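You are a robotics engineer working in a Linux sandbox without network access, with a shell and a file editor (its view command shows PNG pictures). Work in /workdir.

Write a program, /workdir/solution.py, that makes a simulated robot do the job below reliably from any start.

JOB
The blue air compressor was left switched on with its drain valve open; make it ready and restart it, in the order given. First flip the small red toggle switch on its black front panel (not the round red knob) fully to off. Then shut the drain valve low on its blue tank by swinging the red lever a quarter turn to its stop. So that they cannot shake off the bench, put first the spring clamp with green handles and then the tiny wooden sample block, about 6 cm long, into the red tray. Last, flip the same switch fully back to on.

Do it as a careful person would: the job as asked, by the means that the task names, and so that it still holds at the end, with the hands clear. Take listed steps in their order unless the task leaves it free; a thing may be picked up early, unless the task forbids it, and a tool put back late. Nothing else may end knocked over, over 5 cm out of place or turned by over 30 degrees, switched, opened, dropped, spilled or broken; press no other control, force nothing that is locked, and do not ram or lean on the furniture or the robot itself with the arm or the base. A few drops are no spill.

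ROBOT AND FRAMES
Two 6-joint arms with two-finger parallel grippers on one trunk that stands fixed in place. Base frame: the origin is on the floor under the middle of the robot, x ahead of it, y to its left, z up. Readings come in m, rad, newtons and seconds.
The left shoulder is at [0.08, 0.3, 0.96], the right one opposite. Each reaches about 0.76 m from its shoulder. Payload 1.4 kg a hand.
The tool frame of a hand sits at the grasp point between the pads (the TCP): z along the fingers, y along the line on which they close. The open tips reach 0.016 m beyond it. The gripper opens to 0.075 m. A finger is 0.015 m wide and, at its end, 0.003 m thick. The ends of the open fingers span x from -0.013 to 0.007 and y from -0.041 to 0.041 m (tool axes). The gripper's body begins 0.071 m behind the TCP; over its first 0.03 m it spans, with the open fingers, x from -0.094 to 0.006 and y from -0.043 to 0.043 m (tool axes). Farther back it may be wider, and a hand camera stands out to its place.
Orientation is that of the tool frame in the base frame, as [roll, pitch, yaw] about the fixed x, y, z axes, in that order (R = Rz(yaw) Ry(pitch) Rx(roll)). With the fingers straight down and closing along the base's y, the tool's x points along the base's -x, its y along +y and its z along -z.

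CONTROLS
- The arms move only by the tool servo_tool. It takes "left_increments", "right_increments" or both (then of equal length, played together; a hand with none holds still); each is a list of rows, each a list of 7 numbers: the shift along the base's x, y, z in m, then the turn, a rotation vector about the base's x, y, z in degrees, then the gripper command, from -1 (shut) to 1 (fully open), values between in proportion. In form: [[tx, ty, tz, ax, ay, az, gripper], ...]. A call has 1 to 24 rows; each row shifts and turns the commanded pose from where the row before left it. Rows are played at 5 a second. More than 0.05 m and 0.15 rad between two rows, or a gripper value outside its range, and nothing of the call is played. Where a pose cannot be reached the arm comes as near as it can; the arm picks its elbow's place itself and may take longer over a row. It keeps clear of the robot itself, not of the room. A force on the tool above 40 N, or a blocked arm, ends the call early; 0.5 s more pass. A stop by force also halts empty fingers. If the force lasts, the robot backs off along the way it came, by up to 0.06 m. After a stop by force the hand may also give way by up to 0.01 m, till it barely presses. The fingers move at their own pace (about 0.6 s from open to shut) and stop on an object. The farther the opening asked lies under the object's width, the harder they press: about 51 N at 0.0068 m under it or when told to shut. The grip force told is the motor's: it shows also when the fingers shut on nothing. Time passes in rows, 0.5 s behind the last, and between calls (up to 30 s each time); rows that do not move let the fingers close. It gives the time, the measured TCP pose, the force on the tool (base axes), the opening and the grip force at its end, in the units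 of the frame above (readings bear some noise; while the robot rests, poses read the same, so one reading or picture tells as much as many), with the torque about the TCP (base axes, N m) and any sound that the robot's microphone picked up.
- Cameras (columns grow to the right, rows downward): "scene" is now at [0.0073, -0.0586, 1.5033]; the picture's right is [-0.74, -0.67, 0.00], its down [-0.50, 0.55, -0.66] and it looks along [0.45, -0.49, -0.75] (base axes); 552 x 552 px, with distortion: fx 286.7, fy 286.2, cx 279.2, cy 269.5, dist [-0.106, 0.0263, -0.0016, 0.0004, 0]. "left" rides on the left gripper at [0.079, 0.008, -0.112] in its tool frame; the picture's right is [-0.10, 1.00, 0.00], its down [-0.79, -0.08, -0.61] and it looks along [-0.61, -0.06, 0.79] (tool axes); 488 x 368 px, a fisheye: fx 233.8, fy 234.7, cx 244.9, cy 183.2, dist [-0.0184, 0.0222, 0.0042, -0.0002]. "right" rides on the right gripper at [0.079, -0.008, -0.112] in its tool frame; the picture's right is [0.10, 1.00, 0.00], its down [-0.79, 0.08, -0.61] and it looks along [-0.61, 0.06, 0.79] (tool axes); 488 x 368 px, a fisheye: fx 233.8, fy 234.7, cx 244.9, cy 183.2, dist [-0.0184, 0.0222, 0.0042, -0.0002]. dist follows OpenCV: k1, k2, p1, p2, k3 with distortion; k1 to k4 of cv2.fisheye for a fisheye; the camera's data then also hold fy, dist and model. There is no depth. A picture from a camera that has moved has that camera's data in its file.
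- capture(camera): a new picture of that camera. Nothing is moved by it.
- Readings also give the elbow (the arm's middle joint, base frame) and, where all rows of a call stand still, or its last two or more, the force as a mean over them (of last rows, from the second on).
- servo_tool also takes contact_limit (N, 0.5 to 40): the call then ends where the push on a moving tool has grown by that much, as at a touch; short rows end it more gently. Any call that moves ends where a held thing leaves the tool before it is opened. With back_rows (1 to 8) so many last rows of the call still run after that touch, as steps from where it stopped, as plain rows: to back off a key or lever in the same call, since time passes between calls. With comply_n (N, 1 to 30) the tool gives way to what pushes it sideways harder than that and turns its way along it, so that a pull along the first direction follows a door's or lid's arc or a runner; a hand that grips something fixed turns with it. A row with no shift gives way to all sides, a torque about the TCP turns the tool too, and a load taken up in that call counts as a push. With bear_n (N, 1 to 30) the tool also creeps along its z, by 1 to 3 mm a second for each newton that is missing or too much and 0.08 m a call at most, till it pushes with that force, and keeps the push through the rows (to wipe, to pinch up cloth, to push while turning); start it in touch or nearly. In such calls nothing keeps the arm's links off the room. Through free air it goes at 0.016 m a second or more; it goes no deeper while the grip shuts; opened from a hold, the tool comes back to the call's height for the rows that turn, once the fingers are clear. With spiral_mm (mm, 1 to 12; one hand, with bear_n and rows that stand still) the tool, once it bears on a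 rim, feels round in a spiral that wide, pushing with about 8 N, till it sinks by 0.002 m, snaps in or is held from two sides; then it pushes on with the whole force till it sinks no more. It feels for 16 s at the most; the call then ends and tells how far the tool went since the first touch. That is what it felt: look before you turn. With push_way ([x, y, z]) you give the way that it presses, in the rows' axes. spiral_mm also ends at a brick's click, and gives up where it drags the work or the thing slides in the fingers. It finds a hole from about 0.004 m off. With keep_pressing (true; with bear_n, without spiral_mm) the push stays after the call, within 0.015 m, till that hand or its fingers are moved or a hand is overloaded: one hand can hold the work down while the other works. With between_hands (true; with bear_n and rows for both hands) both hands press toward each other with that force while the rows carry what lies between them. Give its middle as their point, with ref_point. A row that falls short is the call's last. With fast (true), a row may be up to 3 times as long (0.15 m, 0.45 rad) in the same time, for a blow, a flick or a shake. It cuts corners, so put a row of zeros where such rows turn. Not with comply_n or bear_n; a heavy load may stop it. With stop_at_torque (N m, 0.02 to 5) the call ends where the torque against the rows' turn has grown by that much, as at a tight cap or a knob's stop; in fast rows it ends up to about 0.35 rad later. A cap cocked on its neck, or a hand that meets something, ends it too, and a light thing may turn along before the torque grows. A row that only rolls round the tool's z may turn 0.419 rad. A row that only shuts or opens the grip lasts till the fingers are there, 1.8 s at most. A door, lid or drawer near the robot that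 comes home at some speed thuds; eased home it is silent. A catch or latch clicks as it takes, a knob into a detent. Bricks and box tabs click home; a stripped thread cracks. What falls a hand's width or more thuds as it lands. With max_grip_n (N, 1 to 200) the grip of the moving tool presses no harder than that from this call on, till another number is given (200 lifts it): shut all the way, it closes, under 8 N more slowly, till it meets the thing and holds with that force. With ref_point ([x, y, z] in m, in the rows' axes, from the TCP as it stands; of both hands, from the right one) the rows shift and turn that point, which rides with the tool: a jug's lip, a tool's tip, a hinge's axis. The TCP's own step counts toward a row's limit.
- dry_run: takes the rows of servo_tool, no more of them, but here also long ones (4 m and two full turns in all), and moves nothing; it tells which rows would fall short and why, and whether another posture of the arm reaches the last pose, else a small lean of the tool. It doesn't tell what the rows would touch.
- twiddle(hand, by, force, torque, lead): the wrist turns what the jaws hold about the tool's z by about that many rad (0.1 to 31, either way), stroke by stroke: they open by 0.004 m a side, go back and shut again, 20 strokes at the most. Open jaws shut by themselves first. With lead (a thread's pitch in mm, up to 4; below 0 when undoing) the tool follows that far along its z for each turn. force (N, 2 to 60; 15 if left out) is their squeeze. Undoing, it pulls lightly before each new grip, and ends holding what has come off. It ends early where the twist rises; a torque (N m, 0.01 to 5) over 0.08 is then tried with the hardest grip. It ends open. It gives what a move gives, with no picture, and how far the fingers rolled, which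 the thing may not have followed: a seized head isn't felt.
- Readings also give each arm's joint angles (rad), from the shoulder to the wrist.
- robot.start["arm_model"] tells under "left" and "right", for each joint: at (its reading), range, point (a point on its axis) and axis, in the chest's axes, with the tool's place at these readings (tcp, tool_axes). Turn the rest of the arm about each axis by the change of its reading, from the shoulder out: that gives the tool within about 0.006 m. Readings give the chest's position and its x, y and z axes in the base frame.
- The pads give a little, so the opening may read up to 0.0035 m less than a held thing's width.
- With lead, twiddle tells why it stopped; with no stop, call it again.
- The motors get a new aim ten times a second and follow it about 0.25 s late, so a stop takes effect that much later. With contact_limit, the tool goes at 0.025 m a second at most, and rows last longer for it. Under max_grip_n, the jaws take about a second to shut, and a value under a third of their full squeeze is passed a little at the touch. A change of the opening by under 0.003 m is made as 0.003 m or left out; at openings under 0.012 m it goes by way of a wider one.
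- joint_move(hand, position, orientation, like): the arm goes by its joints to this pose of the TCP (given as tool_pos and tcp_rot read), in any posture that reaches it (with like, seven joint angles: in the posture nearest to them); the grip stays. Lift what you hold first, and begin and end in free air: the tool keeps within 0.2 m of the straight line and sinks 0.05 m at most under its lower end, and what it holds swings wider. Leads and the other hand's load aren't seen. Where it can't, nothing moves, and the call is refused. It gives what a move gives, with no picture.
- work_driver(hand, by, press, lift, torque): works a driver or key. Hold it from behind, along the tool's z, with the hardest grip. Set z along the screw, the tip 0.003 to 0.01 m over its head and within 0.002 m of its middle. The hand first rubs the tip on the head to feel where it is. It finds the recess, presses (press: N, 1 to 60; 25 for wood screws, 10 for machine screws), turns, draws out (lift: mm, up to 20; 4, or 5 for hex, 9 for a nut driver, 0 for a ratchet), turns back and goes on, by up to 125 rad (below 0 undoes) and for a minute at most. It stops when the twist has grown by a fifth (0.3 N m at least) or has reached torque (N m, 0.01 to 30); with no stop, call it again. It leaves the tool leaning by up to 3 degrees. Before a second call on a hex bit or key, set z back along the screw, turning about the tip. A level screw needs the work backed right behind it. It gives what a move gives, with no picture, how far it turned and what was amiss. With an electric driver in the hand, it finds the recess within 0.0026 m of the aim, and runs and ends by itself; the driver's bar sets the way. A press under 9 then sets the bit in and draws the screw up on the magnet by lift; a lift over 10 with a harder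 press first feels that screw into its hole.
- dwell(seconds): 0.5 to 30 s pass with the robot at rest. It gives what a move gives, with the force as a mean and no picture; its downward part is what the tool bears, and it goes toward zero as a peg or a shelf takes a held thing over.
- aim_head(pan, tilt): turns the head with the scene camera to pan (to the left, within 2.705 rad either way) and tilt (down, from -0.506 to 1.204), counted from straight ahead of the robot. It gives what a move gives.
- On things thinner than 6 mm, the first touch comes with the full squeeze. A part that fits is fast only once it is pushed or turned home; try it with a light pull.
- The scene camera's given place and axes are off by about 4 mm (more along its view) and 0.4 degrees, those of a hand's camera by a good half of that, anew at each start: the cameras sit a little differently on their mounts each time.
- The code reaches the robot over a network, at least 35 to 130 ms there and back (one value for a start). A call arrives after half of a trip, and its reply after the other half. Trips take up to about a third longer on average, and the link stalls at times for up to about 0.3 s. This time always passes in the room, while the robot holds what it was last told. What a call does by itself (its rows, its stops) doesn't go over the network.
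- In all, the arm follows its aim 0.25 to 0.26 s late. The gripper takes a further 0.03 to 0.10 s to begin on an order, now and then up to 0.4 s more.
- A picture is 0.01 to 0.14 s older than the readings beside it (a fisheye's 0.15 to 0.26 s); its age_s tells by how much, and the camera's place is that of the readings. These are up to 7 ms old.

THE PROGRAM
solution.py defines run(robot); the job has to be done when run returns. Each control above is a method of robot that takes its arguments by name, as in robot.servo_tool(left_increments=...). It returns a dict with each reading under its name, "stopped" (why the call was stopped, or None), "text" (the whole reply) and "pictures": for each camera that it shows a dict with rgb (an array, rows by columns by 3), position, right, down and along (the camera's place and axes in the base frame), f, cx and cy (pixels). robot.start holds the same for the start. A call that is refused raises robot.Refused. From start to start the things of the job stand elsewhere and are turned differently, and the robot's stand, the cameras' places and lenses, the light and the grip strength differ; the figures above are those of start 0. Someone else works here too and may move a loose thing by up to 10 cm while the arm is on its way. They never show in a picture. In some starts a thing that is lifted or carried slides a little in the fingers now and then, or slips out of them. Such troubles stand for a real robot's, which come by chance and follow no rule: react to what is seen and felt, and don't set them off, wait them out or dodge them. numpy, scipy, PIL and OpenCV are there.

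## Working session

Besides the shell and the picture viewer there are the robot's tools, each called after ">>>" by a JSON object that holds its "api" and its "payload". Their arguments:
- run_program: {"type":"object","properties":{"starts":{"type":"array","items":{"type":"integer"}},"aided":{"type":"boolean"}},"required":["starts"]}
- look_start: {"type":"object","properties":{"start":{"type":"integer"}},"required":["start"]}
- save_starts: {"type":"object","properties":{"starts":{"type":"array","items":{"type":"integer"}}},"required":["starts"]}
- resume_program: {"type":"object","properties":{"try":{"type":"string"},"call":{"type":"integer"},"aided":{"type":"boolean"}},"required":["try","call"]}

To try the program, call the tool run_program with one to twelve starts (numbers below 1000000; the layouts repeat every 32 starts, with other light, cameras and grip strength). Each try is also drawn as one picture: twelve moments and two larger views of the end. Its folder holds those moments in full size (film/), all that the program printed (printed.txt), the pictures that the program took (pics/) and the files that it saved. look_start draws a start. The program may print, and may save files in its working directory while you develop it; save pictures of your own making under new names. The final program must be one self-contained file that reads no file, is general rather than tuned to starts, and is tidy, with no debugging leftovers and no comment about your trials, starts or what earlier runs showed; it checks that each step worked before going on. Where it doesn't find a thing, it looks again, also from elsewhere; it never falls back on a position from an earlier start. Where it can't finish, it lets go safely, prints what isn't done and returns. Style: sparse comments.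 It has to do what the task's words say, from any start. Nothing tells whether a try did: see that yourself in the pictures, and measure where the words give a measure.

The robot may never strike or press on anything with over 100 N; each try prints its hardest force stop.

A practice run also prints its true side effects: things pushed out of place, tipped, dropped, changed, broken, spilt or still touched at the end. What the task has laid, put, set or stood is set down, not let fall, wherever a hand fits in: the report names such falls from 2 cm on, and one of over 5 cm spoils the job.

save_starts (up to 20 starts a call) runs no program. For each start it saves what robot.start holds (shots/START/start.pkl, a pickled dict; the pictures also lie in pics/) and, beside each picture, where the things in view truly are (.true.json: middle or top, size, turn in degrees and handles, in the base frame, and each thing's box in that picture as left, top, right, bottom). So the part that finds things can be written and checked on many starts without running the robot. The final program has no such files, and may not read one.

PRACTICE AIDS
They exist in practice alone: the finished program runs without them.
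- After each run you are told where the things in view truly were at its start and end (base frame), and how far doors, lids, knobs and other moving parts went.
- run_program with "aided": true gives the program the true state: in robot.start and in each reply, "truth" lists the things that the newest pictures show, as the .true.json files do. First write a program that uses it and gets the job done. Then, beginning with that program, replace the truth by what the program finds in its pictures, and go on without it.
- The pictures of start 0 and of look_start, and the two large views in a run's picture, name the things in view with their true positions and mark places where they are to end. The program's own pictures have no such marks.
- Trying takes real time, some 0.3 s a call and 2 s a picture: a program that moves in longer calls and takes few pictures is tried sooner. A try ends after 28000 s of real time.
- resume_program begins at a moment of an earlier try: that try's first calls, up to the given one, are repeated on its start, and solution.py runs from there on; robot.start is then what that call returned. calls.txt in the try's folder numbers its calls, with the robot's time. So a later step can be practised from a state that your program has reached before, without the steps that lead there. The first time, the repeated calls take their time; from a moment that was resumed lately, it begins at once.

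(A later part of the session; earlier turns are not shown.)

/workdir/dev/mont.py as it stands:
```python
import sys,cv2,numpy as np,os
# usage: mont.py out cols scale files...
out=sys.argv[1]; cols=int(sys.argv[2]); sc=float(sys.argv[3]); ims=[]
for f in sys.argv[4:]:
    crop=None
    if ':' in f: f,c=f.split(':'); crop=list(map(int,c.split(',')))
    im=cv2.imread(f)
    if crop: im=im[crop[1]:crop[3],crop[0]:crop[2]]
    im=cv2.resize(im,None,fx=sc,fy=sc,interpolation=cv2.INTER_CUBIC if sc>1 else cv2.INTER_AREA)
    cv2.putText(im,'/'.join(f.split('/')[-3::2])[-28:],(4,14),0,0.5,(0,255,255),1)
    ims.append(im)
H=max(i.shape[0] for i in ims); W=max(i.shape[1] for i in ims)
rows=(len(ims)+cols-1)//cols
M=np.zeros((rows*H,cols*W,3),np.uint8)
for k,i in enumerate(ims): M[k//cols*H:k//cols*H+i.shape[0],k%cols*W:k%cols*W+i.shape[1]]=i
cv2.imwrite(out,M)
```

```bash
cd /workdir; cat dev/parts/70_controls.py dev/parts/80_carry.py dev/parts/90_run.py
```

```text
# The arms are too soft to push switch or lever over, but they twist well: each is pinched and turned about its axis.

class Control(NamedTuple):
    name: str
    part: int
    ends: tuple
    slack: float  # how near to an end it must be seen
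    snaps: bool
    pivot: np.ndarray
    axis: tuple
    points: tuple  # where the handle points at angle 0
    radius: float  # where it is pinched
    size: tuple  # its length and width between the pads
    pad: float  # how far beyond the TCP the pads take it
    lead: float  # how far the jaws may be turned ahead of it
    box: tuple
    pitches: range
    rolls: range


SWITCH = Control('switch', 0, (-SWITCH_THROW, SWITCH_THROW), 12 * DEG, True, SWITCH_PIVOT, (0, 1, 0), (-1, 0, 0),
                 0.016, (0.02, 0.007), 0.008, 27 * DEG, PADDLE_BOX, range(-20, 21, 2), range(-95, -84, 5))
VALVE = Control('valve', 1, (0.0, np.pi / 2), 4 * DEG, False, VALVE_PIVOT, (-1, 0, 0), (0, -1, 0),
                0.019, (0.048, 0.0124), 0.002, 82 * DEG, LEVER_BOX, range(8, 33, 4), range(-112, -69, 6))
STAND_OFF = 0.055


def plan_stroke(world, control, goal, most_lead):
    """The arm, the opening, the turning axis and the poses (p, R) of the best stroke toward `goal`."""
    pose, angle = world.poses['compressor'], np.clip(world.angles[control.part], *control.ends)
    frame, pivot = rot(2, pose[2]), placed(control.pivot, pose)
    along = frame @ Rotation.from_rotvec(angle * np.array(control.axis)).apply(control.points)
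    axis = frame @ control.axis * (1 if goal > np.mean(control.ends) else -1)
    yaw, pitch, roll, swivel = np.array(list(itertools.product(
        range(-35, 26, 5), control.pitches, control.rolls, (0, 1)))).T
    R = frame @ tool_rot(yaw * DEG, pitch * DEG, roll * DEG)
    lead = wrap(np.arctan2(-R[..., 1] @ along, R[..., 1] @ np.cross(axis, along)) - 0.7, np.pi) + 0.7
    askew = np.abs(R[..., 1] @ axis)
    keep = (lead > 0) & (lead < most_lead) & (askew < 0.37)
    dislike = 3 * askew ** 2 + (yaw * DEG) ** 2 + 0.2 * swivel
    R, lead, swivel, dislike = (values[keep, None] for values in (R, lead, swivel, dislike))
    opening = min(0.072, np.dot(control.size, [np.sin(lead.max()), np.cos(lead.max())]) + 0.022)
    turns = np.arange(0, abs(goal - angle) + 0.27, 0.1)
    if control.snaps:  # the squeeze draws the paddle in line with the jaws, and it goes the last bit by itself
        dislike = dislike + 10 * np.maximum(abs(goal - angle) - 0.15 - turns - lead, 0) + turns
    else:
        dislike = dislike + 3 * (turns[-1] - turns)
    swing = Rotation.from_rotvec(turns[:, None] * axis).as_matrix()
    # The handle can swivel between the pads, which lets the fingers keep their heading.
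    heading = apply(np.swapaxes(swing @ R, -1, -2), R[..., 2])
    R = swing @ R @ rot(1, swivel * np.arctan2(heading[..., 0], heading[..., 2]))
    p = pivot + control.radius * swing @ along - R @ [-0.002, 0, control.pad]
    best = (np.inf,)
    for arm in world.arms:
        q, spare = arm.solve(p, R)
        back, spare_back = arm.solve(p - STAND_OFF * R[..., 2], R)
        fine = np.cumprod((spare > 0.03) & (spare_back > 0.03), 1) > 0
        fingers, rest, height = np.minimum(*(arm.gaps(j[fine], opening, world.poses, [control.box]) for j in (q, back)))
        cost = np.full(fine.shape, np.inf)
        cost[fine] = np.where((fingers > 0) & (rest > 0.004) & (height > 0.012), 0, np.inf)
        cost[fine] += 3 * short(rest, 0.025) + 2 * short(height, 0.04) + short(fingers, 0.005) + short(spare[fine], 0.2)
        cost = np.maximum.accumulate(cost, 1) + dislike
        cost[:, :2] = np.inf
        k, last = np.unravel_index(cost.argmin(), cost.shape)
        if cost[k, last] < best[0]:
            best = cost[k, last], arm, opening, axis, p[k, :last + 1], R[k, :last + 1]
            note = 'stroke %s %s from %.0f: cost %.2f ypr %s sw %d lead %.0f turn %.0f open %.3f gaps %s' % (control.name, arm.side, angle / DEG, cost[k, last], np.round(Rotation.from_matrix(frame.T @ R[k, 0] @ LEVEL.T).as_euler('ZYX', degrees=True)), swivel[k, 0], lead[k, 0] / DEG, turns[last] / DEG, opening, np.round(np.min(arm.gaps(q[k, :last + 1], opening, world.poses, [control.box]), 1) * 1000))  # dev
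    if best[0] == np.inf:
        raise Trouble('the %s is out of reach' % control.name)
    trace(note)  # dev
    return best[1:]


def twist(arm, stroke, axis, limit):
    """Takes a pinched handle through the stroke's joint angles. True if it would not follow."""
    start = arm.read - stroke[0]
    for before, q in zip(stroke, stroke[1:]):
        moved = arm.play([start + q + np.clip(q - before, -1.3 * arm.FRICTION, 1.3 * arm.FRICTION)], step=0.02)
        behind = Rotation.from_matrix(arm.chain.fk(arm.aim)[1] @ arm.chain.fk(arm.read)[1].T).as_rotvec() @ axis
        trace('  twist %.3f' % behind, 'width', arm.width, 'lag', np.round((arm.aim - arm.read) * 1000), arm.force)  # dev
        if behind > limit or not moved:
            return True
    return False


def set_control(world, control, goal):
    """Turns a control to one of its ends, stroke by stroke, until the hand camera shows it there."""
    twist_limit, most_lead = 0.125, control.lead
    for _ in range(9):
        angle, planned = world.angles[control.part], world.poses['compressor']
        arm, opening, axis, places, axes = plan_stroke(world, control, goal, most_lead)

        def joints(back=0.0):
            p, R = shifted(places, axes, planned, world.poses['compressor'])
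            return arm.solve(p - back * R[..., 2], R)[0]

        def inspect():
            for back in (0.0, 0.03, -0.02):
                if back:
                    arm.go(joints(STAND_OFF + back)[0])
                if world.look_at_panel(arm)[control.part]:
                    return world.angles[control.part]
            raise Trouble('the %s cannot be made out' % control.name)

        world.employ(arm)
        arm.set_grip(opening)
        arm.travel(joints(STAND_OFF)[0], world.poses)
        if abs(inspect() - angle) > 0.3:
            if abs(world.angles[control.part] - goal) < control.slack:
                return
            continue
        arm.go(joints(0.028)[0], within=0.002)
        world.look_at_panel(arm)
        arm.go(joints(0.028)[0], within=0.002)
        if not arm.go(joints()[0], step=0.012, within=0.002):
            arm.draw_back(0.03)
            continue
        arm.open_to(0.0, max_grip_n=200)
        trace('pinched', arm.width, 'force', arm.force)  # dev
        first = arm.pose()[1]
        stalled = arm.width > 0.003 and twist(arm, joints(), axis, twist_limit)
        turned = Rotation.from_matrix(arm.pose()[1] @ first.T).as_rotvec() @ axis
        arm.play([arm.read])
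        arm.open_to(min(arm.width + 0.018, opening))
        if control.snaps:
            arm.draw_back(0.006)
            arm.press(3.5 * np.sign(goal) * UP)
            trace('pressed', np.round((arm.aim - arm.read) * 1000), arm.force)  # dev
            arm.play([arm.read])
        arm.draw_back(0.045)
        arm.recover()
        arm.go(joints(STAND_OFF)[0])
        world.angles[control.part] = goal if control.snaps else max(angle - turned, goal)
        if abs(inspect() - goal) < control.slack:
            return
        twist_limit = min(twist_limit + 0.03 * stalled, 0.2)
        most_lead = max(most_lead - 0.15 * control.snaps, 0.15)
    raise Trouble('the %s did not get to its stop' % control.name)


# Carrying: arm, hold and resting place are chosen together by what they cost in clearance and reach.

RELEASE = 0.014


class Hold(NamedTuple):
    """A hand's pose in the frame of the thing that it takes."""
    p: np.ndarray
    R: np.ndarray
    opening: float

    def at(self, pose, floor=0.0):
        turn = rot(2, pose[..., 2])
        return apply(turn, self.p) + pose * [1, 1, 0] + (BENCH + floor) * UP, turn @ self.R


class Way(NamedTuple):
    """A way to hold a thing, the fingers leaning about the line on which they close."""
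    arm: Arm
    thing: Thing
    place: float
    heading: float
    width: float
    lean: float

    def hold(self, margin=RELEASE, tilt=0.0):
        opening, top = min(self.width + margin, 0.074), self.thing.shape[0][1][:, 2].max()
        R = rot(2, self.heading) @ rot(1, self.lean) @ rot(0, tilt) @ np.diag([-1.0, 1.0, -1.0])
        p = [self.place, 0, 0] - R @ [-0.002, 0, 0.008]
        p[2] = max(top - 0.03, 0.003) - (box((-0.01, 0.007), (-opening / 2, opening / 2), TIP[2:]) @ R[2]).min()
        return Hold(p, R, opening)

    def strain(self, world, hold, poses, floor=0.0):
        """How awkward it is to come down on the thing at these poses."""
        q, spare = self.arm.solve(*hold.at(poses, floor))
        cost, fine = np.full(len(q), np.inf), spare > 0.04
        if fine.any():
            column = self.arm.raised(q[fine, None], np.array([0, 0.025, 0.06, HOVER]))
            fingers, rest, height = np.min(self.arm.gaps(column, hold.opening, world.poses, [self.thing.name]), -1)
            cost[fine] = np.where((fingers > 0.001) & (rest > 0.005) & (height > 0.012), 0, np.inf)
            cost[fine] += 3 * short(fingers, 0.015) + 3 * short(rest, 0.028) + short(height, 0.04) + short(spare[fine], 0.25)
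        return cost

    def joints(self, world, hold, pose, height=0.0):
        return self.arm.raised(self.arm.solve(*hold.at(pose, world.floor(pose)))[0], height)

    def holding(self):
        return abs(self.arm.width + 0.002 - self.width) < 0.008

    def pick(self, world):
        """The cost and the hold for taking the thing where it lies."""
        pose, options = world.poses[self.thing.name], []
        for margin, tilt in itertools.product((0.028, 0.016), (0.0, -10 * DEG, 10 * DEG)):
            hold = self.hold(margin, tilt)
            away = np.abs(self.joints(world, hold, pose, HOVER) - self.arm.q).max()
            cost = 2 * abs(tilt) + self.lean ** 2 + 2 * short(hold.opening - self.width, 0.028) + 0.25 * min(away, 0.8)
            options.append((cost + self.strain(world, hold, pose[None], world.floor(pose))[0], hold))
        return min(options, key=lambda option: option[0])

    def landings(self, world, poses, costs):
        """The most promising of these resting places and a sample of the others, with their full costs."""
        spare = self.arm.solve(*self.hold().at(poses))[1]
        order = np.argsort(costs + short(spare, 0.25))
        order = order[(spare[order] > 0.04) & np.isfinite(costs[order])]
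        order = np.r_[order[:30], order[30::len(order) // 90 + 1]]
        return poses[order], costs[order] + self.strain(world, self.hold(), poses[order])


def ways(world, thing):
    return [Way(arm, thing, place, heading + flip, width, lean * DEG) for arm, (place, heading, width), flip, lean
            in itertools.product(world.arms, thing.grips, (0, np.pi), range(-48, 49, 8))]


def footprints(world, thing, places, step):
    """Poses of a thing at these places, how far each is from other things, and which of its points are in the tray."""
    tray = world.poses['tray']
    poses = np.array([(*place, tray[2] + yaw) for place in places for yaw in np.arange(0, 2 * np.pi, step)])
    corners = np.unique(np.vstack([np.vstack([c, (c + c.mean(0)) / 2]) for _, c in thing.shape]) * [1, 1, 0], axis=0)
    points = carried(corners + (BENCH + 0.01) * UP, poses * [1, 1, 0], rot(2, poses[:, 2]))
    return poses, distance(points, world.poses, [thing.name]).min(1), world.in_tray(points)


def tray_places(world, thing):
    tray = world.poses['tray']
    poses, gap, within = footprints(world, thing, grid(0.1, 0.011) @ rot(2, tray[2])[:2, :2].T + tray[:2], 15 * DEG)
    keep = within.all(1) & (gap > 0.003)
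    poses, costs = poses[keep], 4 * short(gap[keep], 0.022)
    if thing.name == 'clamp' and 'block' in world.poses and not world.in_tray(world.poses['block']):
        following = world.forms['block']
        free = tray_places(world, following)
        wishes = [(way.landings(world, *free), min(way.pick(world)[0], 2.5)) for way in ways(world, following)]
        wanted, worth = np.vstack([at for (at, _), _ in wishes]), np.concatenate([c + first for (_, c), first in wishes])
        best = np.argsort(worth)[:500]
        points = carried(following.shape[0][1] * [1, 1, 0.5] + BENCH * UP, wanted[best] * [1, 1, 0], rot(2, wanted[best, 2]))
        costs += [np.min(worth[best] + 4 * short(distance(points, {'clamp': pose}).min(1), 0.022), initial=6)
                  for pose in poses]
    return poses, costs


def plan_carry(world, name, may_relay):
    """The way to hold a thing, and a place on the bench if it first has to be put nearer."""
    thing = world.forms[name]
    free, options = tray_places(world, thing), ways(world, thing)
    taking = np.array([way.pick(world)[0] for way in options])
    laying = np.array([way.landings(world, *free)[1].min(initial=np.inf) for way in options])
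    k = (taking + laying).argmin()
    best = taking[k] + laying[k], k, None
    if may_relay and best[0] > laying.min() + 3:
        poses, gap, within = footprints(world, thing, world.centre + grid(0.08, 0.026), 30 * DEG)
        keep = (gap > 0.025) & ~within.any(1)
        poses = poses[keep]
        onward = np.min([options[j].strain(world, options[j].hold(0.028), poses) + options[j].lean ** 2 + laying[j]
                         for j in laying.argsort()[:5]], 0) + short(gap[keep], 0.05) + 2
        for k in taking.argsort()[:8]:
            places, costs = options[k].landings(world, poses, onward)
            if taking[k] + costs.min(initial=np.inf) < best[0]:
                best = taking[k] + costs.min(), k, places[costs.argmin()]
    cost, k, relay = best
    if cost == np.inf:
        raise Trouble('the %s is out of reach' % name)
    trace('carry', name, options[k].arm.side, 'cost %.2f pick %.2f lay %.2f (best %.2f) lean %.0f width %.3f ' % (cost, taking[k], laying[k], laying.min(), options[k].lean / DEG, options[k].width), 'RELAY' * (relay is not None))  # dev
    return options[k], relay


def differs(a, b):
    return np.hypot(*(a - b)[:2]) > 0.015 or abs(wrap(a[2] - b[2])) > 0.15


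def take(world, way):
    """Comes down on a thing, looking at it from two heights, and lifts it. False if it has to be planned anew."""
    arm, name = way.arm, way.thing.name
    world.employ(arm)
    limit, near = way.pick(world)[0] + 1.5, False
    for _ in range(6):
        (cost, hold), before = way.pick(world), world.poses[name]
        if cost > limit or world.forms[name] is not way.thing:
            return False
        arm.set_grip(hold.opening)
        if near:
            arm.travel(way.joints(world, hold, before, 0.04), world.poses, within=0.004)
        else:
            arm.travel(arm.vantage(way.joints(world, hold, before), at_pose(way.thing.shape, before), world.poses), world.poses)
        if not world.look_down(arm, FORMS[name], before):
            world.refuted.append(world.poses.pop(name))
            return False
        if near and not differs(before, world.poses[name]):
            break
        near = not differs(before, world.poses[name])
    else:
        return False
    pose = world.poses.pop(name)
    arm.go(way.joints(world, hold, pose, 0.025), within=0.002)
    arm.go(way.joints(world, hold, pose), step=0.012, within=0.002)
    arm.open_to(0.0, max_grip_n=200)
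    trace('gripped', name, arm.width, np.round((arm.pose()[0] - hold.at(pose)[0]) * 1000), arm.force)  # dev
    if not way.holding():
        arm.open_to(hold.opening)
        arm.go(arm.raised(arm.q, HOVER))
        return False
    arm.load, arm.origin = [(corners - way.hold().p) @ way.hold().R for _, corners in way.thing.shape], arm.q
    arm.go(arm.raised(arm.q, HOVER), step=0.02)
    trace('lifted', name, arm.width)  # dev
    return way.holding()


def berth(world, way, like=None):
    """The best pose in the tray for the held thing; of equal ones, that most like a former choice."""
    poses, costs = way.landings(world, *tray_places(world, way.thing))
    if costs.min(initial=np.inf) == np.inf:
        raise Trouble('no room for the %s in the tray' % way.thing.name)
    if like is not None:
        costs += 3 * np.linalg.norm((poses - like)[:, :2], axis=1) + 0.5 * np.abs(wrap(poses[:, 2] - like[2]))
    trace('berth', np.round(poses[costs.argmin()] - world.poses['tray'], 3), '%.2f' % costs.min())  # dev
    return poses[costs.argmin()]


def lay(world, way, relay):
    """Sets the held thing down in the tray or at the relay place, and looks where it has come to lie."""
    arm, hold = way.arm, way.hold()
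    pose = berth(world, way) if relay is None else relay
    for _ in range(3 * (relay is None)):
        tray, before = world.poses['tray'], pose
        arm.travel(arm.vantage(way.joints(world, hold, pose), at_pose(TRAY.shape, tray), world.poses), world.poses)
        if not world.look_down(arm, [TRAY], tray):
            raise Trouble('the tray is not where it was')
        pose = berth(world, way, pose)
        if not differs(tray, world.poses['tray']) and abs(wrap(pose[2] - before[2])) < 0.6:
            break
    arm.travel(way.joints(world, hold, pose, 0.08), world.poses, within=0.003)
    if not way.holding():
        raise Trouble('the %s slipped' % way.thing.name)
    arm.go(way.joints(world, hold, pose, 0.025), step=0.02, within=0.002)
    arm.go(way.joints(world, hold, pose, -0.002), step=0.012, within=0.003)
    trace('down', arm.width, np.round((arm.pose()[0] - hold.at(pose, world.floor(pose))[0]) * 1000), arm.force)  # dev
    if arm.pose()[0][2] > hold.at(pose, world.floor(pose))[0][2] + 0.012:
        arm.go(way.joints(world, hold, pose, HOVER))
        raise Trouble('the %s did not get down' % way.thing.name)
    arm.open_to(hold.opening)
    arm.load = []
    down = arm.q
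    arm.go(arm.raised(down, 0.08), step=0.02)
    arm.travel(arm.vantage(down, at_pose(way.thing.shape, pose), world.poses), world.poses)
    world.look_down(arm, FORMS[way.thing.name], pose)


def let_go(world):
    """Whatever still hangs in a hand is set down where it was taken."""
    for arm in world.arms:
        if arm.load and arm.width > 0.008:
            arm.travel(arm.raised(arm.origin, HOVER), world.poses)
            arm.go(arm.raised(arm.origin, 0.025), arm.origin, step=0.015, within=0.003)
            arm.open_to(min(arm.width + RELEASE, 0.075))
            arm.go(arm.raised(arm.q, HOVER))
        arm.load = []


def locate(world, name):
    """Finds a thing with the head camera, else with the hand cameras from all over the work place."""
    world.employ(None)
    for turn in (0.0, 0.35, -0.35):
        view = world.overview(rot(2, turn)[:2, :2] @ world.centre)
        world.spot(view, [TRAY], 0.5)
        if world.spot(view, FORMS[name], 0.55, world.refuted):
            return
    for place in [world.poses['tray'][:2], *sorted(world.centre + grid(0.14, 0.13), key=lambda p: np.hypot(*p))]:
        arm = min(world.arms, key=lambda arm: np.hypot(*(place - arm.chain.base[:2])))
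        dx, dy = place - arm.chain.base[:2]
        R = tool_rot(np.arctan2(dy, dx), np.arange(80, 25, -5) * DEG)
        q, spare = arm.solve(np.r_[place, BENCH] - 0.19 * R[..., 2], R)
        q = q[(spare > 0.05) & (np.min(arm.gaps(q, 0.075, world.poses), 0) > 0.03)]
        if len(q):
            world.employ(arm)
            arm.set_grip(0.075)
            arm.travel(q[0], world.poses)
            if world.look_down(arm, FORMS[name], np.r_[place, 0.0]):
                return
    world.refuted.clear()
    raise Trouble('the %s was not found' % name)


def put_in_tray(world, name):
    world.poses.pop(name, None)
    relays = 0
    for _ in range(8):
        if name not in world.poses:
            locate(world, name)
        if world.in_tray(placed(np.vstack([c for _, c in world.forms[name].shape]), world.poses[name]), 0.01).all():
            return
        way, relay = plan_carry(world, name, relays < 2)
        try:
            if take(world, way):
                lay(world, way, relay)
                relays += relay is not None
        except Trouble as trouble:
            print('Trying again:', trouble)
        let_go(world)
    raise Trouble('the %s did not get into the tray' % name)


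def run(robot):
    world = World(robot)
    steps = [('switch off', set_control, SWITCH, -SWITCH_THROW), ('drain valve shut', set_control, VALVE, 0.0),
             ('clamp into the tray', put_in_tray, 'clamp'), ('block into the tray', put_in_tray, 'block'),
             ('switch on', set_control, SWITCH, SWITCH_THROW)]
    world.wake()
    for _ in range(4):
        try:
            let_go(world)
            world.survey()
            while steps:
                label, action, *arguments = steps[0]
                action(world, *arguments)
                print('Done:', label)
                steps.pop(0)
            break
        except (Trouble, robot.Refused) as trouble:
            print('Trouble:', trouble)
    try:
        let_go(world)
        world.employ(None)
    except (Trouble, robot.Refused) as trouble:
        print('Trouble:', trouble)
    if steps:
        print('Not done:', ', '.join(step[0] for step in steps))
```

```bash
cd /workdir; cat dev/harness.py dev/build.py dev/tr.sh dev/lib.py dev/t12.py; ls runs/012_start9 | head -80
```

```text
import pickle, time
np.set_printoptions(precision=3, suppress=True, linewidth=170)
VERBOSE = 1
STATE = {'truth': {}, 't': 0.0, 'n': 0, 'pic': 0, 'log': []}


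def trace(*a, level=1):
    line = '[%3d %5.1f] ' % (STATE['n'], STATE['t']) + ' '.join(str(x) for x in a)
    with open('trace.txt', 'a') as f:
        f.write(line + '\n')
    if level <= VERBOSE - 1:
        print(line)


def true_poses(T):
    o = {}
    if 'tank drain valve' in T:
        v = T['tank drain valve']; yaw = np.arctan2(-v['axis'][1], -v['axis'][0]); o['compressor'] = np.r_[np.array(v['pivot'][:2]) + rot(2, yaw)[:2, :2] @ [0.005, 0.06], yaw]
    for k, n in (('tray', 'reject tray'), ('block', 'oak sample'), ('timber', 'newel block')):
        if n in T: o[k] = np.r_[T[n]['centre'][:2], T[n]['yaw'] * DEG]
    if 'spring clamp' in T:
        t = T['spring clamp']; y = t['yaw'] * DEG; o['clamp'] = np.r_[np.array(t['centre'][:2]) - rot(2, y)[:2, :2] @ [-0.0129, 0.0218], y]
    return o


def versus(name, pose):
    T = true_poses(STATE['truth'])
    if name not in T or pose is None: return np.round(pose, 3) if pose is not None else ''
    d = pose - T[name]
    return 'off %.0f %.0f %.0f' % (d[0] * 1000, d[1] * 1000, wrap(d[2], 2 * np.pi if name == 'clamp' else np.pi) / DEG)


def now(name):
    return STATE['truth'].get(name, {}).get('now')


def snap(view, shapes, tag):
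    im = view.rgb[:, :, ::-1].copy()
    im[view.hidden > 0] = (im[view.hidden > 0] * 0.8 + [30, 0, 30]).astype(np.uint8)
    for sh in shapes:
        o = Outline(view, sh, 3); uv, n = o.drawn(sh, view.project)
        for p in uv[::2]:
            if np.abs(p).max() < 2000: cv2.circle(im, tuple((p * 16).astype(int)), 10, (0, 255, 255), -1, cv2.LINE_AA, 4)
    cv2.imwrite('fit_%03d_%s.jpg' % (STATE['n'], tag), im, [cv2.IMWRITE_JPEG_QUALITY, 92])


class Spy:
    def __init__(self, robot):
        self._r, self.start, self.Refused = robot, robot.start, robot.Refused
        self._see(robot.start)

    def _see(self, r):
        for t in r.get('truth') or []: STATE['truth'][t['name']] = t
        STATE['t'] = r.get('t', STATE['t'])

    def __getattr__(self, name):
        f = getattr(self._r, name)
        def call(**kw):
            if STATE['n'] > 420: raise SystemExit('dev call limit')
            r = f(**kw); STATE['n'] += 1; self._see(r)
            extra = {k: v for k, v in r.items() if not (k.startswith(('left', 'right', 'chest', 'head')) or k in ('t', 'text', 'truth', 'pictures', 'stopped', 'stops so far'))}
            if extra or r.get('stopped'): trace('   !', name, extra, r.get('stopped'), level=2)
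            if name == 'capture': STATE['pic'] = r
            if name == 'dwell': STATE['dwell'] = r
            STATE['log'].append((name, {k: v for k, v in kw.items()}, {k: v for k, v in r.items() if k != 'pictures'}))
            return r
        return call


def spied(run):
    def go(robot):
        try:
            run(Spy(robot))
        finally:
            pickle.dump(STATE['log'], open('log.pkl', 'wb'))
    return go


_look_down = World.look_down


def _recorded(self, arm, forms, near, *a):
    state = dict(poses=dict(self.poses), side=arm.side, error=arm.error.copy(), load=list(arm.load), name=forms[0].name, near=near.copy())
    out = _look_down(self, arm, forms, near, *a)
    state.update(pic={'pictures': STATE['pic']['pictures']}, dwell={k: v for k, v in STATE['dwell'].items() if k != 'pictures'}, true=true_poses(STATE['truth']))
    pickle.dump(state, open('look_%03d.pkl' % STATE['n'], 'wb'))
    return out


World.look_down = _recorded
import sys,glob,re
src=''.join(open(f).read() for f in sorted(glob.glob('/workdir/dev/parts/*.py')))
if sys.argv[1:]==['final']:
    src=''.join(l for l in src.splitlines(True) if not l.rstrip().endswith('# dev'))
else:
    src+=open('/workdir/dev/harness.py').read()
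    for f in sys.argv[1:]: src+='\n\n'+open(f).read()
    src+='\n\nrun = spied(run)\n'
open('/workdir/solution.py','w').write(src); compile(src,'solution.py','exec'); print(len(src.splitlines()),'lines')
#!/bin/bash
# tr.sh run [from to]: short trace
f=$(ls -d /workdir/runs/$1* | head -1)/trace.txt
if [ -n "$2" ]; then awk -F'[][ ]+' -v a=$2 -v b=$3 '$2>=a && $2<=b' $f | grep -v capture | cut -c1-175
else grep -v ' go \|capture\|travel\|twist' $f | sed 's/ \[ *-\?[0-9]*\.\( \+-\?[0-9]*\.\)\{5\}\] dp/ dp/' | cut -c1-150; fi
import glob,sys,os,pickle,json,time
_src=''.join(open(f).read() for f in sorted(glob.glob('/workdir/dev/parts/*.py')))
open('/tmp/_all.py','w').write(_src)
exec(compile(_src,'/tmp/_all.py','exec'))
np.set_printoptions(precision=3,suppress=True,linewidth=170)
sys.path.insert(0,'/workdir/dev')
from tab import truth
def start(i): return pickle.load(open(f'/workdir/shots/{i}/start.pkl','rb'))
def loadpic(path):
    pic=json.load(open(path+'.json')); pic['rgb']=cv2.imread(path+'.png')[:,:,::-1].copy(); return pic
def trace(*a,level=1):
    if level<=VERB: print(*a)
VERB=1
def true_poses(T):
    if isinstance(T,list): T={t['name']:t for t in T}
    o={}
    if 'tank drain valve' in T:
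        v=T['tank drain valve']; yaw=np.arctan2(-v['axis'][1],-v['axis'][0]); o['compressor']=np.r_[np.array(v['pivot'][:2])+rot(2,yaw)[:2,:2]@[0.005,0.06],yaw]
    for k,n in (('tray','reject tray'),('block','oak sample'),('timber','newel block')):
        if n in T: o[k]=np.r_[T[n]['centre'][:2],T[n]['yaw']*DEG]
    if 'spring clamp' in T:
        t=T['spring clamp']; y=t['yaw']*DEG; o['clamp']=np.r_[np.array(t['centre'][:2])-rot(2,y)[:2,:2]@[-0.0129,0.0218],y]
    return o
def draw(view,shapes,sc=2,hid=True):
    im=view.rgb[:,:,::-1].copy()
    if hid: im[view.hidden>0]=(im[view.hidden>0]*0.7+[50,0,50]).astype(np.uint8)
    im=cv2.resize(im,None,fx=sc,fy=sc,interpolation=cv2.INTER_CUBIC)
    for sh in shapes:
        o=Outline(view,sh,3); uv,n=o.drawn(sh,view.project)
        for p in uv:
            if np.abs(p).max()<2000: cv2.circle(im,tuple(((p+.5)*sc*16-8).astype(int)),10,(0,255,255),-1,cv2.LINE_AA,4)
    return im
def tile(ims,cols,path):
    H=max(i.shape[0] for i in ims); W=max(i.shape[1] for i in ims); M=np.zeros(((len(ims)+cols-1)//cols*H,cols*W,3),np.uint8)
    for k,i in enumerate(ims): M[k//cols*H:k//cols*H+i.shape[0],k%cols*W:k%cols*W+i.shape[1]]=i
    cv2.imwrite(path,M)

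TRUE={}
def versus(name,pose):
    if name not in TRUE or pose is None: return ''
    d=pose-TRUE[name]; return 'off %.0f %.0f %.0f'%(d[0]*1000,d[1]*1000,wrap(d[2],2*np.pi if name=='clamp' else np.pi)/DEG)
def snap(*a): pass
def now(n): return None
from lib import *
from t10 import setup
import lib
# emulate the looks of run 011 from its saved pictures
R='/workdir/runs/011_start9'; log=pickle.load(open(R+'/log.pkl','rb'))
pics=sorted(glob.glob(R+'/pics/*_right.json'),key=lambda f:int(os.path.basename(f).split('_')[0]))[1:]
caps=[n for n,(name,kw,r) in enumerate(log) if name=='capture' and kw['camera']=='right']
class Rep:
    def dwell(s,**k): return s.d
    def capture(s,**k): return {'pictures':{'right':s.p}}
for n,f in list(zip(caps,pics))[9:15]:
    w=setup(9); a=w.arms[1]; r=Rep(); r.d=log[n-1][2]; r.p=loadpic(f[:-5]); a.robot=r; lib.TRUE.update(w.poses)
    held=r.d['right_width']<0.05
    if held:
        way=[x for x in ways(w,CLAMP) if x.arm is a and abs(x.lean+24*DEG)<.01 and x.heading==0][0]; a.load=[(c-way.hold().p)@way.hold().R for _,c in CLAMP.shape]
    t0=time.time(); print(n+1,end=' '); w.look_down(a,[TRAY] if held else [CLAMP],w.poses['tray' if held else 'clamp']); print('   %.1fs'%(time.time()-t0))
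calls.txt
film
film.png
fit_011_block.jpg
fit_011_clamp.jpg
fit_011_timber.jpg
fit_011_tray.jpg
fit_015_panel.jpg
fit_018_panel.jpg
fit_033_panel.jpg
fit_036_panel.jpg
fit_041_panel.jpg
fit_049_panel.jpg
fit_056_panel.jpg
fit_074_panel.jpg
fit_077_panel.jpg
fit_084_panel.jpg
fit_100_panel.jpg
fit_105_clamp.jpg
fit_105_tray.jpg
fit_108_clamp.jpg
fit_112_clamp.jpg
fit_123_tray.jpg
fit_135_clamp.jpg
fit_139_block.jpg
fit_139_tray.jpg
fit_142_block.jpg
fit_145_block.jpg
fit_149_panel.jpg
fit_156_panel.jpg
fit_173_panel.jpg
log.pkl
look_108.pkl
look_112.pkl
look_123.pkl
look_135.pkl
look_142.pkl
look_145.pkl
pics
printed.txt
solution.py
trace.txt
```

```bash
cd /workdir; python dev/mont.py /tmp/m.png 2 1.6 runs/012_start9/fit_139_block.jpg runs/012_start9/fit_142_block.jpg runs/012_start9/fit_145_block.jpg runs/012_start9/fit_135_clamp.jpg; dev/tr.sh 012 | tail -30
```

```text
[ 74 101.2] panel right dp [ 5.  0. -2.] angles [-25.2  48.1] true -24.0 49.1 [1.  1.  1.  0.9 0.9 0.  0.6] [1. 1.]
[ 74 101.2] stroke valve right from 48: cost 4.25 ypr [  0.  12. -88.] sw 1 lead 50 turn 29 open 0.071 gaps [ 5.  6. 18.]
[ 77 104.4] panel right dp [ 4.  4. -2.] angles [-26.5  48.5] true -24.0 49.1 [1.  1.  0.7 0.9 0.6 0.  0.6] [1. 1.]
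[ 84 110.7] panel right dp [ 5.  3. -1.] angles [-29.7  47.7] true -24.0 49.1 [1.  1.  0.  0.7 0.6 0.  0.5] [1. 1.]
[ 92 120.2] pinched 0.0148 force [ 6.1  3.1 -0.1]
[100 127.5] panel right dp [ 4.  1. -2.] angles [-24.7  -0.8] true -24.0 -0.0 [1.  1.  0.8 0.9 0.9 0.  0.6] [1.  0.9]
[105 137.7] spot tray [1. 0. 0. 0.] off 6 -0 0
[105 137.7] spot clamp [0.7 0.7 0.  0. ] off 5 1 -0
[105 137.7] carry clamp right cost 1.94 pick 0.38 lay 1.57 (best 1.57) lean -24 width 0.041  
[108 151.5] look clamp right 0.79  dp [5. 2. 3.] change [0. 0. 1.] off 5 1 0
[112 155.9] look clamp right 0.63  dp [4. 3. 3.] change [ 0. -1.  0.] off 6 0 1
[119 164.8] gripped clamp 0.0414 [0. 1. 1.] [-1.  -2.6  0. ]
[120 166.7] lifted clamp 0.0414
[120 166.7] berth [-0.022  0.011  3.142] 1.90
[123 173.9] look tray right 0.98  dp [ 4.  2. -2.] change [-0. -2.  0.] off 6 -3 0
[123 173.9] berth [-0.011 -0.     2.88 ] 2.26
[130 185.1] down 0.0414 [-0.  1. -1.] [-2.4 -0.5 -0.3]
[135 190.0] look clamp right 0.80 anchored dp [5. 3. 1.] change [ 6. -1. -0.] off 9 3 0
[139 197.7] spot tray [1. 0. 0. 0.] off 6 -0 -0
[139 197.7] spot block [0.75 0.   0.   0.  ] off 1 -4 -1
[139 197.7] carry block right cost 2.23 pick 0.88 lay 1.35 (best 1.35) lean -24 width 0.060  
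[142 206.4] look block right 0.86 anchored dp [ 5. -0. 11.] change [5. 2. 0.] off 6 -2 -1
[145 210.2] look block right 0.68 anchored dp [3. 3. 7.] change [119.  49.  75.] off 125 48 75
[145 210.2] stroke switch right from -24: cost 0.73 ypr [  5.  -2. -85.] sw 0 lead 22 turn 17 open 0.037 gaps [  2.  56. 116.]
[149 219.6] panel right dp [-0.  4. -0.] angles [-22.7  -1.2] true -24.0 -0.0 [1.  1.  1.  1.  0.  0.  0.5] [0.9 1. ]
[156 225.9] panel right dp [-0.  3. -0.] angles [-21.7  -1. ] true -24.0 -0.0 [1.  1.  1.  1.  0.  0.  0.4] [1. 1.]
[161 231.9] pinched 0.007 force [-4.  -1.1  0.7]
[166 237.2]    ! servo_tool {'heard': 'click'} None
[168 239.2] pressed [  2. -27. -12. -40.   7. -10.] [-7.4 -4.4 -4.8]
[173 243.8] panel right dp [ 1.  0. -0.] angles [27.   0.6] true 24.0 -0.0 [1.  1.  1.  1.  0.  0.  0.4] [0.8 1. ]
```

View /tmp/m.png

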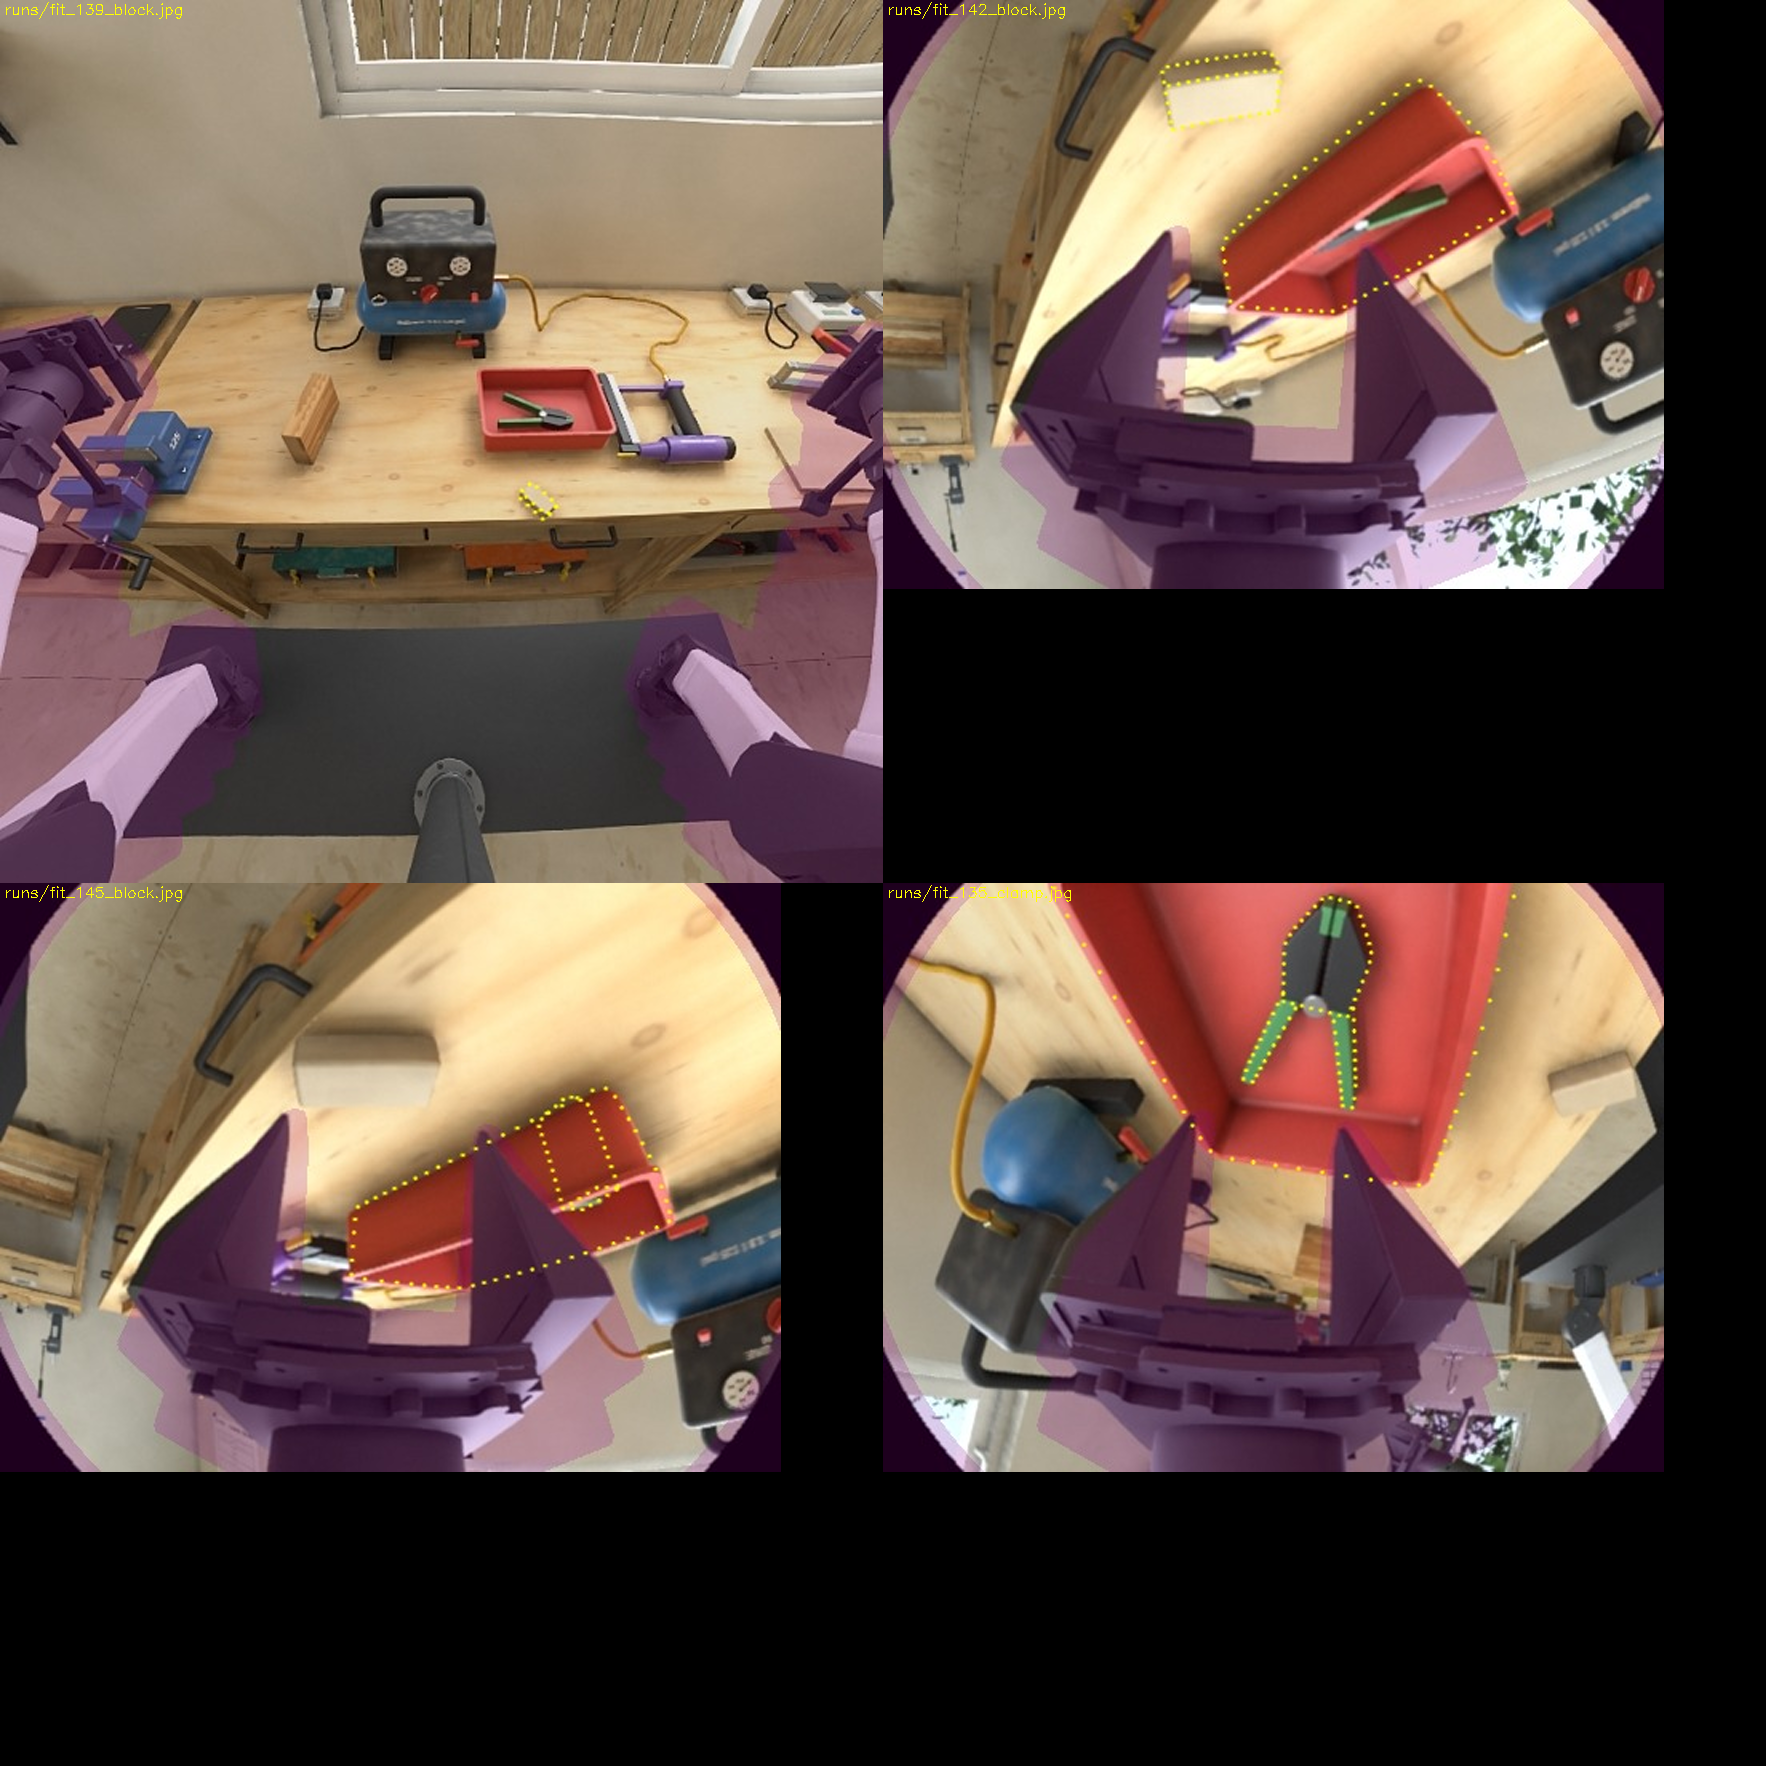

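```bash
cd /workdir; dev/tr.sh 012 36 58; dev/tr.sh 012 84 93
```

```text
[ 36  61.9] panel right [ -7.  25. -18. -30. -15. -27.] dp [ 6.  0. -2.] angles [-24.6  89.5] true -24.0 90.0 [1.  1.  0.9 0.9 1.  0.  0.5] [1. 1.]
[ 37  63.3]   go r 0 [-1.5  2.6 -1.1] 0.3 deg moved [ -16.  115. -204.   86.  -23.   -1.] lag [-10.   9.  -1.  -4. -10.  -5.]
[ 38  64.2]   go r 1 [ 1.4 -2.3 -0.7] 0.2 deg moved [-9.  1. -3. -2. -6.  0.] lag [ -6.   6.  12. -15.  -9.  -5.]
[ 39  65.2]   go r 2 [-0.6  1.4 -0.1] 0.5 deg moved [  6.  -5.  14. -17.  -2.  -0.] lag [  3. -17.   4.  -3.  -6.  -5.]
[ 41  66.3] panel right [ -7.  26. -20. -26. -23. -28.] dp [ 6.  1. -3.] angles [-24.1  89.3] true -24.0 90.0 [0.9 1.  0.9 1.  0.8 0.  0.4] [1. 1.]
[ 42  67.6]   go r 0 [ 0.7 -1.3 -1.5] 0.3 deg moved [ -5.  -5.  14. -10.   5.  -6.] lag [ -4. -20.   3.  -1.   5.   0.]
[ 43  68.6]   go r 1 [-0.7  1.3 -1. ] 0.2 deg moved [ 5. -2. -2.  8.  2.  5.] lag [  1. -21.  -2.  -3.   4.   5.]
[ 44  70.4]   go r 0 [-8.4  2.2  5.8] 2.0 deg moved [  -7.  154. -320.  181.   24.   -1.] lag [-22.  35. -20. -30. -55.  -5.]
[ 44  70.4] BLOCKED
[ 46  72.5]   go r 0 [ 1.1 -0.5  0.8] 0.3 deg moved [  25. -178.  325. -147.   25.   10.] lag [  4. -22.  10.  -3.   5.   2.]
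[ 46  72.5] stroke valve right from 89: cost 5.40 ypr [   0.   12. -100.] sw 1 lead 79 turn 46 open 0.071 gaps [ 5.  7. 19.]
[ 46  72.5]  travel right 2 cost 1.28 margin 0.000
[ 47  74.0]   go r 0 [-0.   0.4 -1.2] 0.2 deg moved [   1.  -94.  202. -127.  -40.    2.] lag [  4. -23.  11.  -5.  -7.  -1.]
[ 49  75.1] panel right [ -8.  24. -15. -29. -15. -30.] dp [ 6. -0. -3.] angles [-25.9  89.2] true -24.0 90.0 [1.  1.  0.8 0.9 1.  0.  0.6] [1. 1.]
[ 50  76.3]   go r 0 [-1.5  1.3  3.7] 0.8 deg moved [ -20.  114. -207.   75.  -25.   -6.] lag [ -8.  20. -17.  17.  -8.  -2.]
[ 51  77.3]   go r 1 [ 1.2 -1.4 -3.2] 0.5 deg moved [ -6.  18. -25.  29.  -1.   2.] lag [-5. 12. -8.  6. -8. -5.]
[ 52  78.3]   go r 2 [-0.5  2.3 -3. ] 0.7 deg moved [ 5. -3.  4.  1. -3. -2.] lag [  1. -26.  14. -16.  -5.  -5.]
[ 53  79.3]   go r 3 [ 0.2 -2.   1.4] 0.4 deg moved [ -5.  -9.  14. -23.   4.  -2.] lag [ -3. -21.   5.  -5.   4.  -4.]
[ 54  80.5]   go r 4 [-1.3  1.1 -0.6] 0.3 deg moved [ 5.  2. -5. 16.  1.  1.] lag [ -1.  17. -13.   2.   3.  -4.]
[ 56  81.5] panel right [ -6.  24. -14. -35. -21. -29.] dp [ 5.  2. -2.] angles [-28.5  89.3] true -24.0 90.0 [0.9 1.  0.9 1.  0.8 0.  0.4] [1. 1.]
[ 57  82.8]   go r 0 [ 0.9 -0.3 -1.5] 0.1 deg moved [-5.  6. -4. -4.  4. -4.] lag [-3. 12. -9. -3.  6. -2.]
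[ 58  84.2]   go r 0 [-1.2  0.1  1.8] 0.2 deg moved [ -20.  160. -311.  148.  -21.    0.] lag [ -5.  26. -29.  10.  -6.  -5.]
[ 84 110.7] panel right [ -4.  18. -11. -29. -26. -28.] dp [ 5.  3. -1.] angles [-29.7  47.7] true -24.0 49.1 [1.  1.  0.  0.7 0.6 0.  0.5] [1. 1.]
[ 85 112.0]   go r 0 [-0.  -0.3 -2.4] 0.3 deg moved [ 2.  2. 16.  1.  9. -3.] lag [-0. 13.  7. -6.  4. -4.]
[ 86 113.0]   go r 1 [-1.  -2.3 -5. ] 0.8 deg moved [-2. -5. 14. -1. -1. -1.] lag [  2. -18.  -6.  -7.   4.  -2.]
[ 87 113.9]   go r 2 [ 0.7 -1.5  1.5] 0.2 deg moved [ -0.  -0. -14.  -2.   0.   0.] lag [  4. -16. -10.  -5.   4.  -0.]
[ 88 114.9]   go r 3 [ 0.2 -0.1  1.2] 0.2 deg moved [ 2.  1.  0. -1.  0.  0.] lag [  4. -16.  -9.  -2.   3.   2.]
[ 89 116.5]   go r 0 [ 0.   0.1 -2.6] 0.3 deg moved [ -20.  173. -308.  134.  -16.   -5.] lag [ -6.   9.  -5.   6. -12.  -4.]
[ 90 117.7]   go r 1 [ 1.3  1.2 -1. ] 0.5 deg moved [ -2.  -0.  -8.   8. -15.  -0.] lag [ -5. -26.  12.   3.  -3.  -3.]
[ 91 118.7]   go r 2 [-1.1  0.1  1. ] 0.2 deg moved [  2. -16.  25.  -7.  10.  -2.] lag [ -6. -18.  -1.  -2.   4.   0.]
[ 92 120.2] pinched 0.0148 force [ 6.1  3.1 -0.1]
[ 93 121.2]   twist 0.071 width 0.0148 lag [-3. -7. -6.  7. -3. 70.] [3.8 2.2 0.8]
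```

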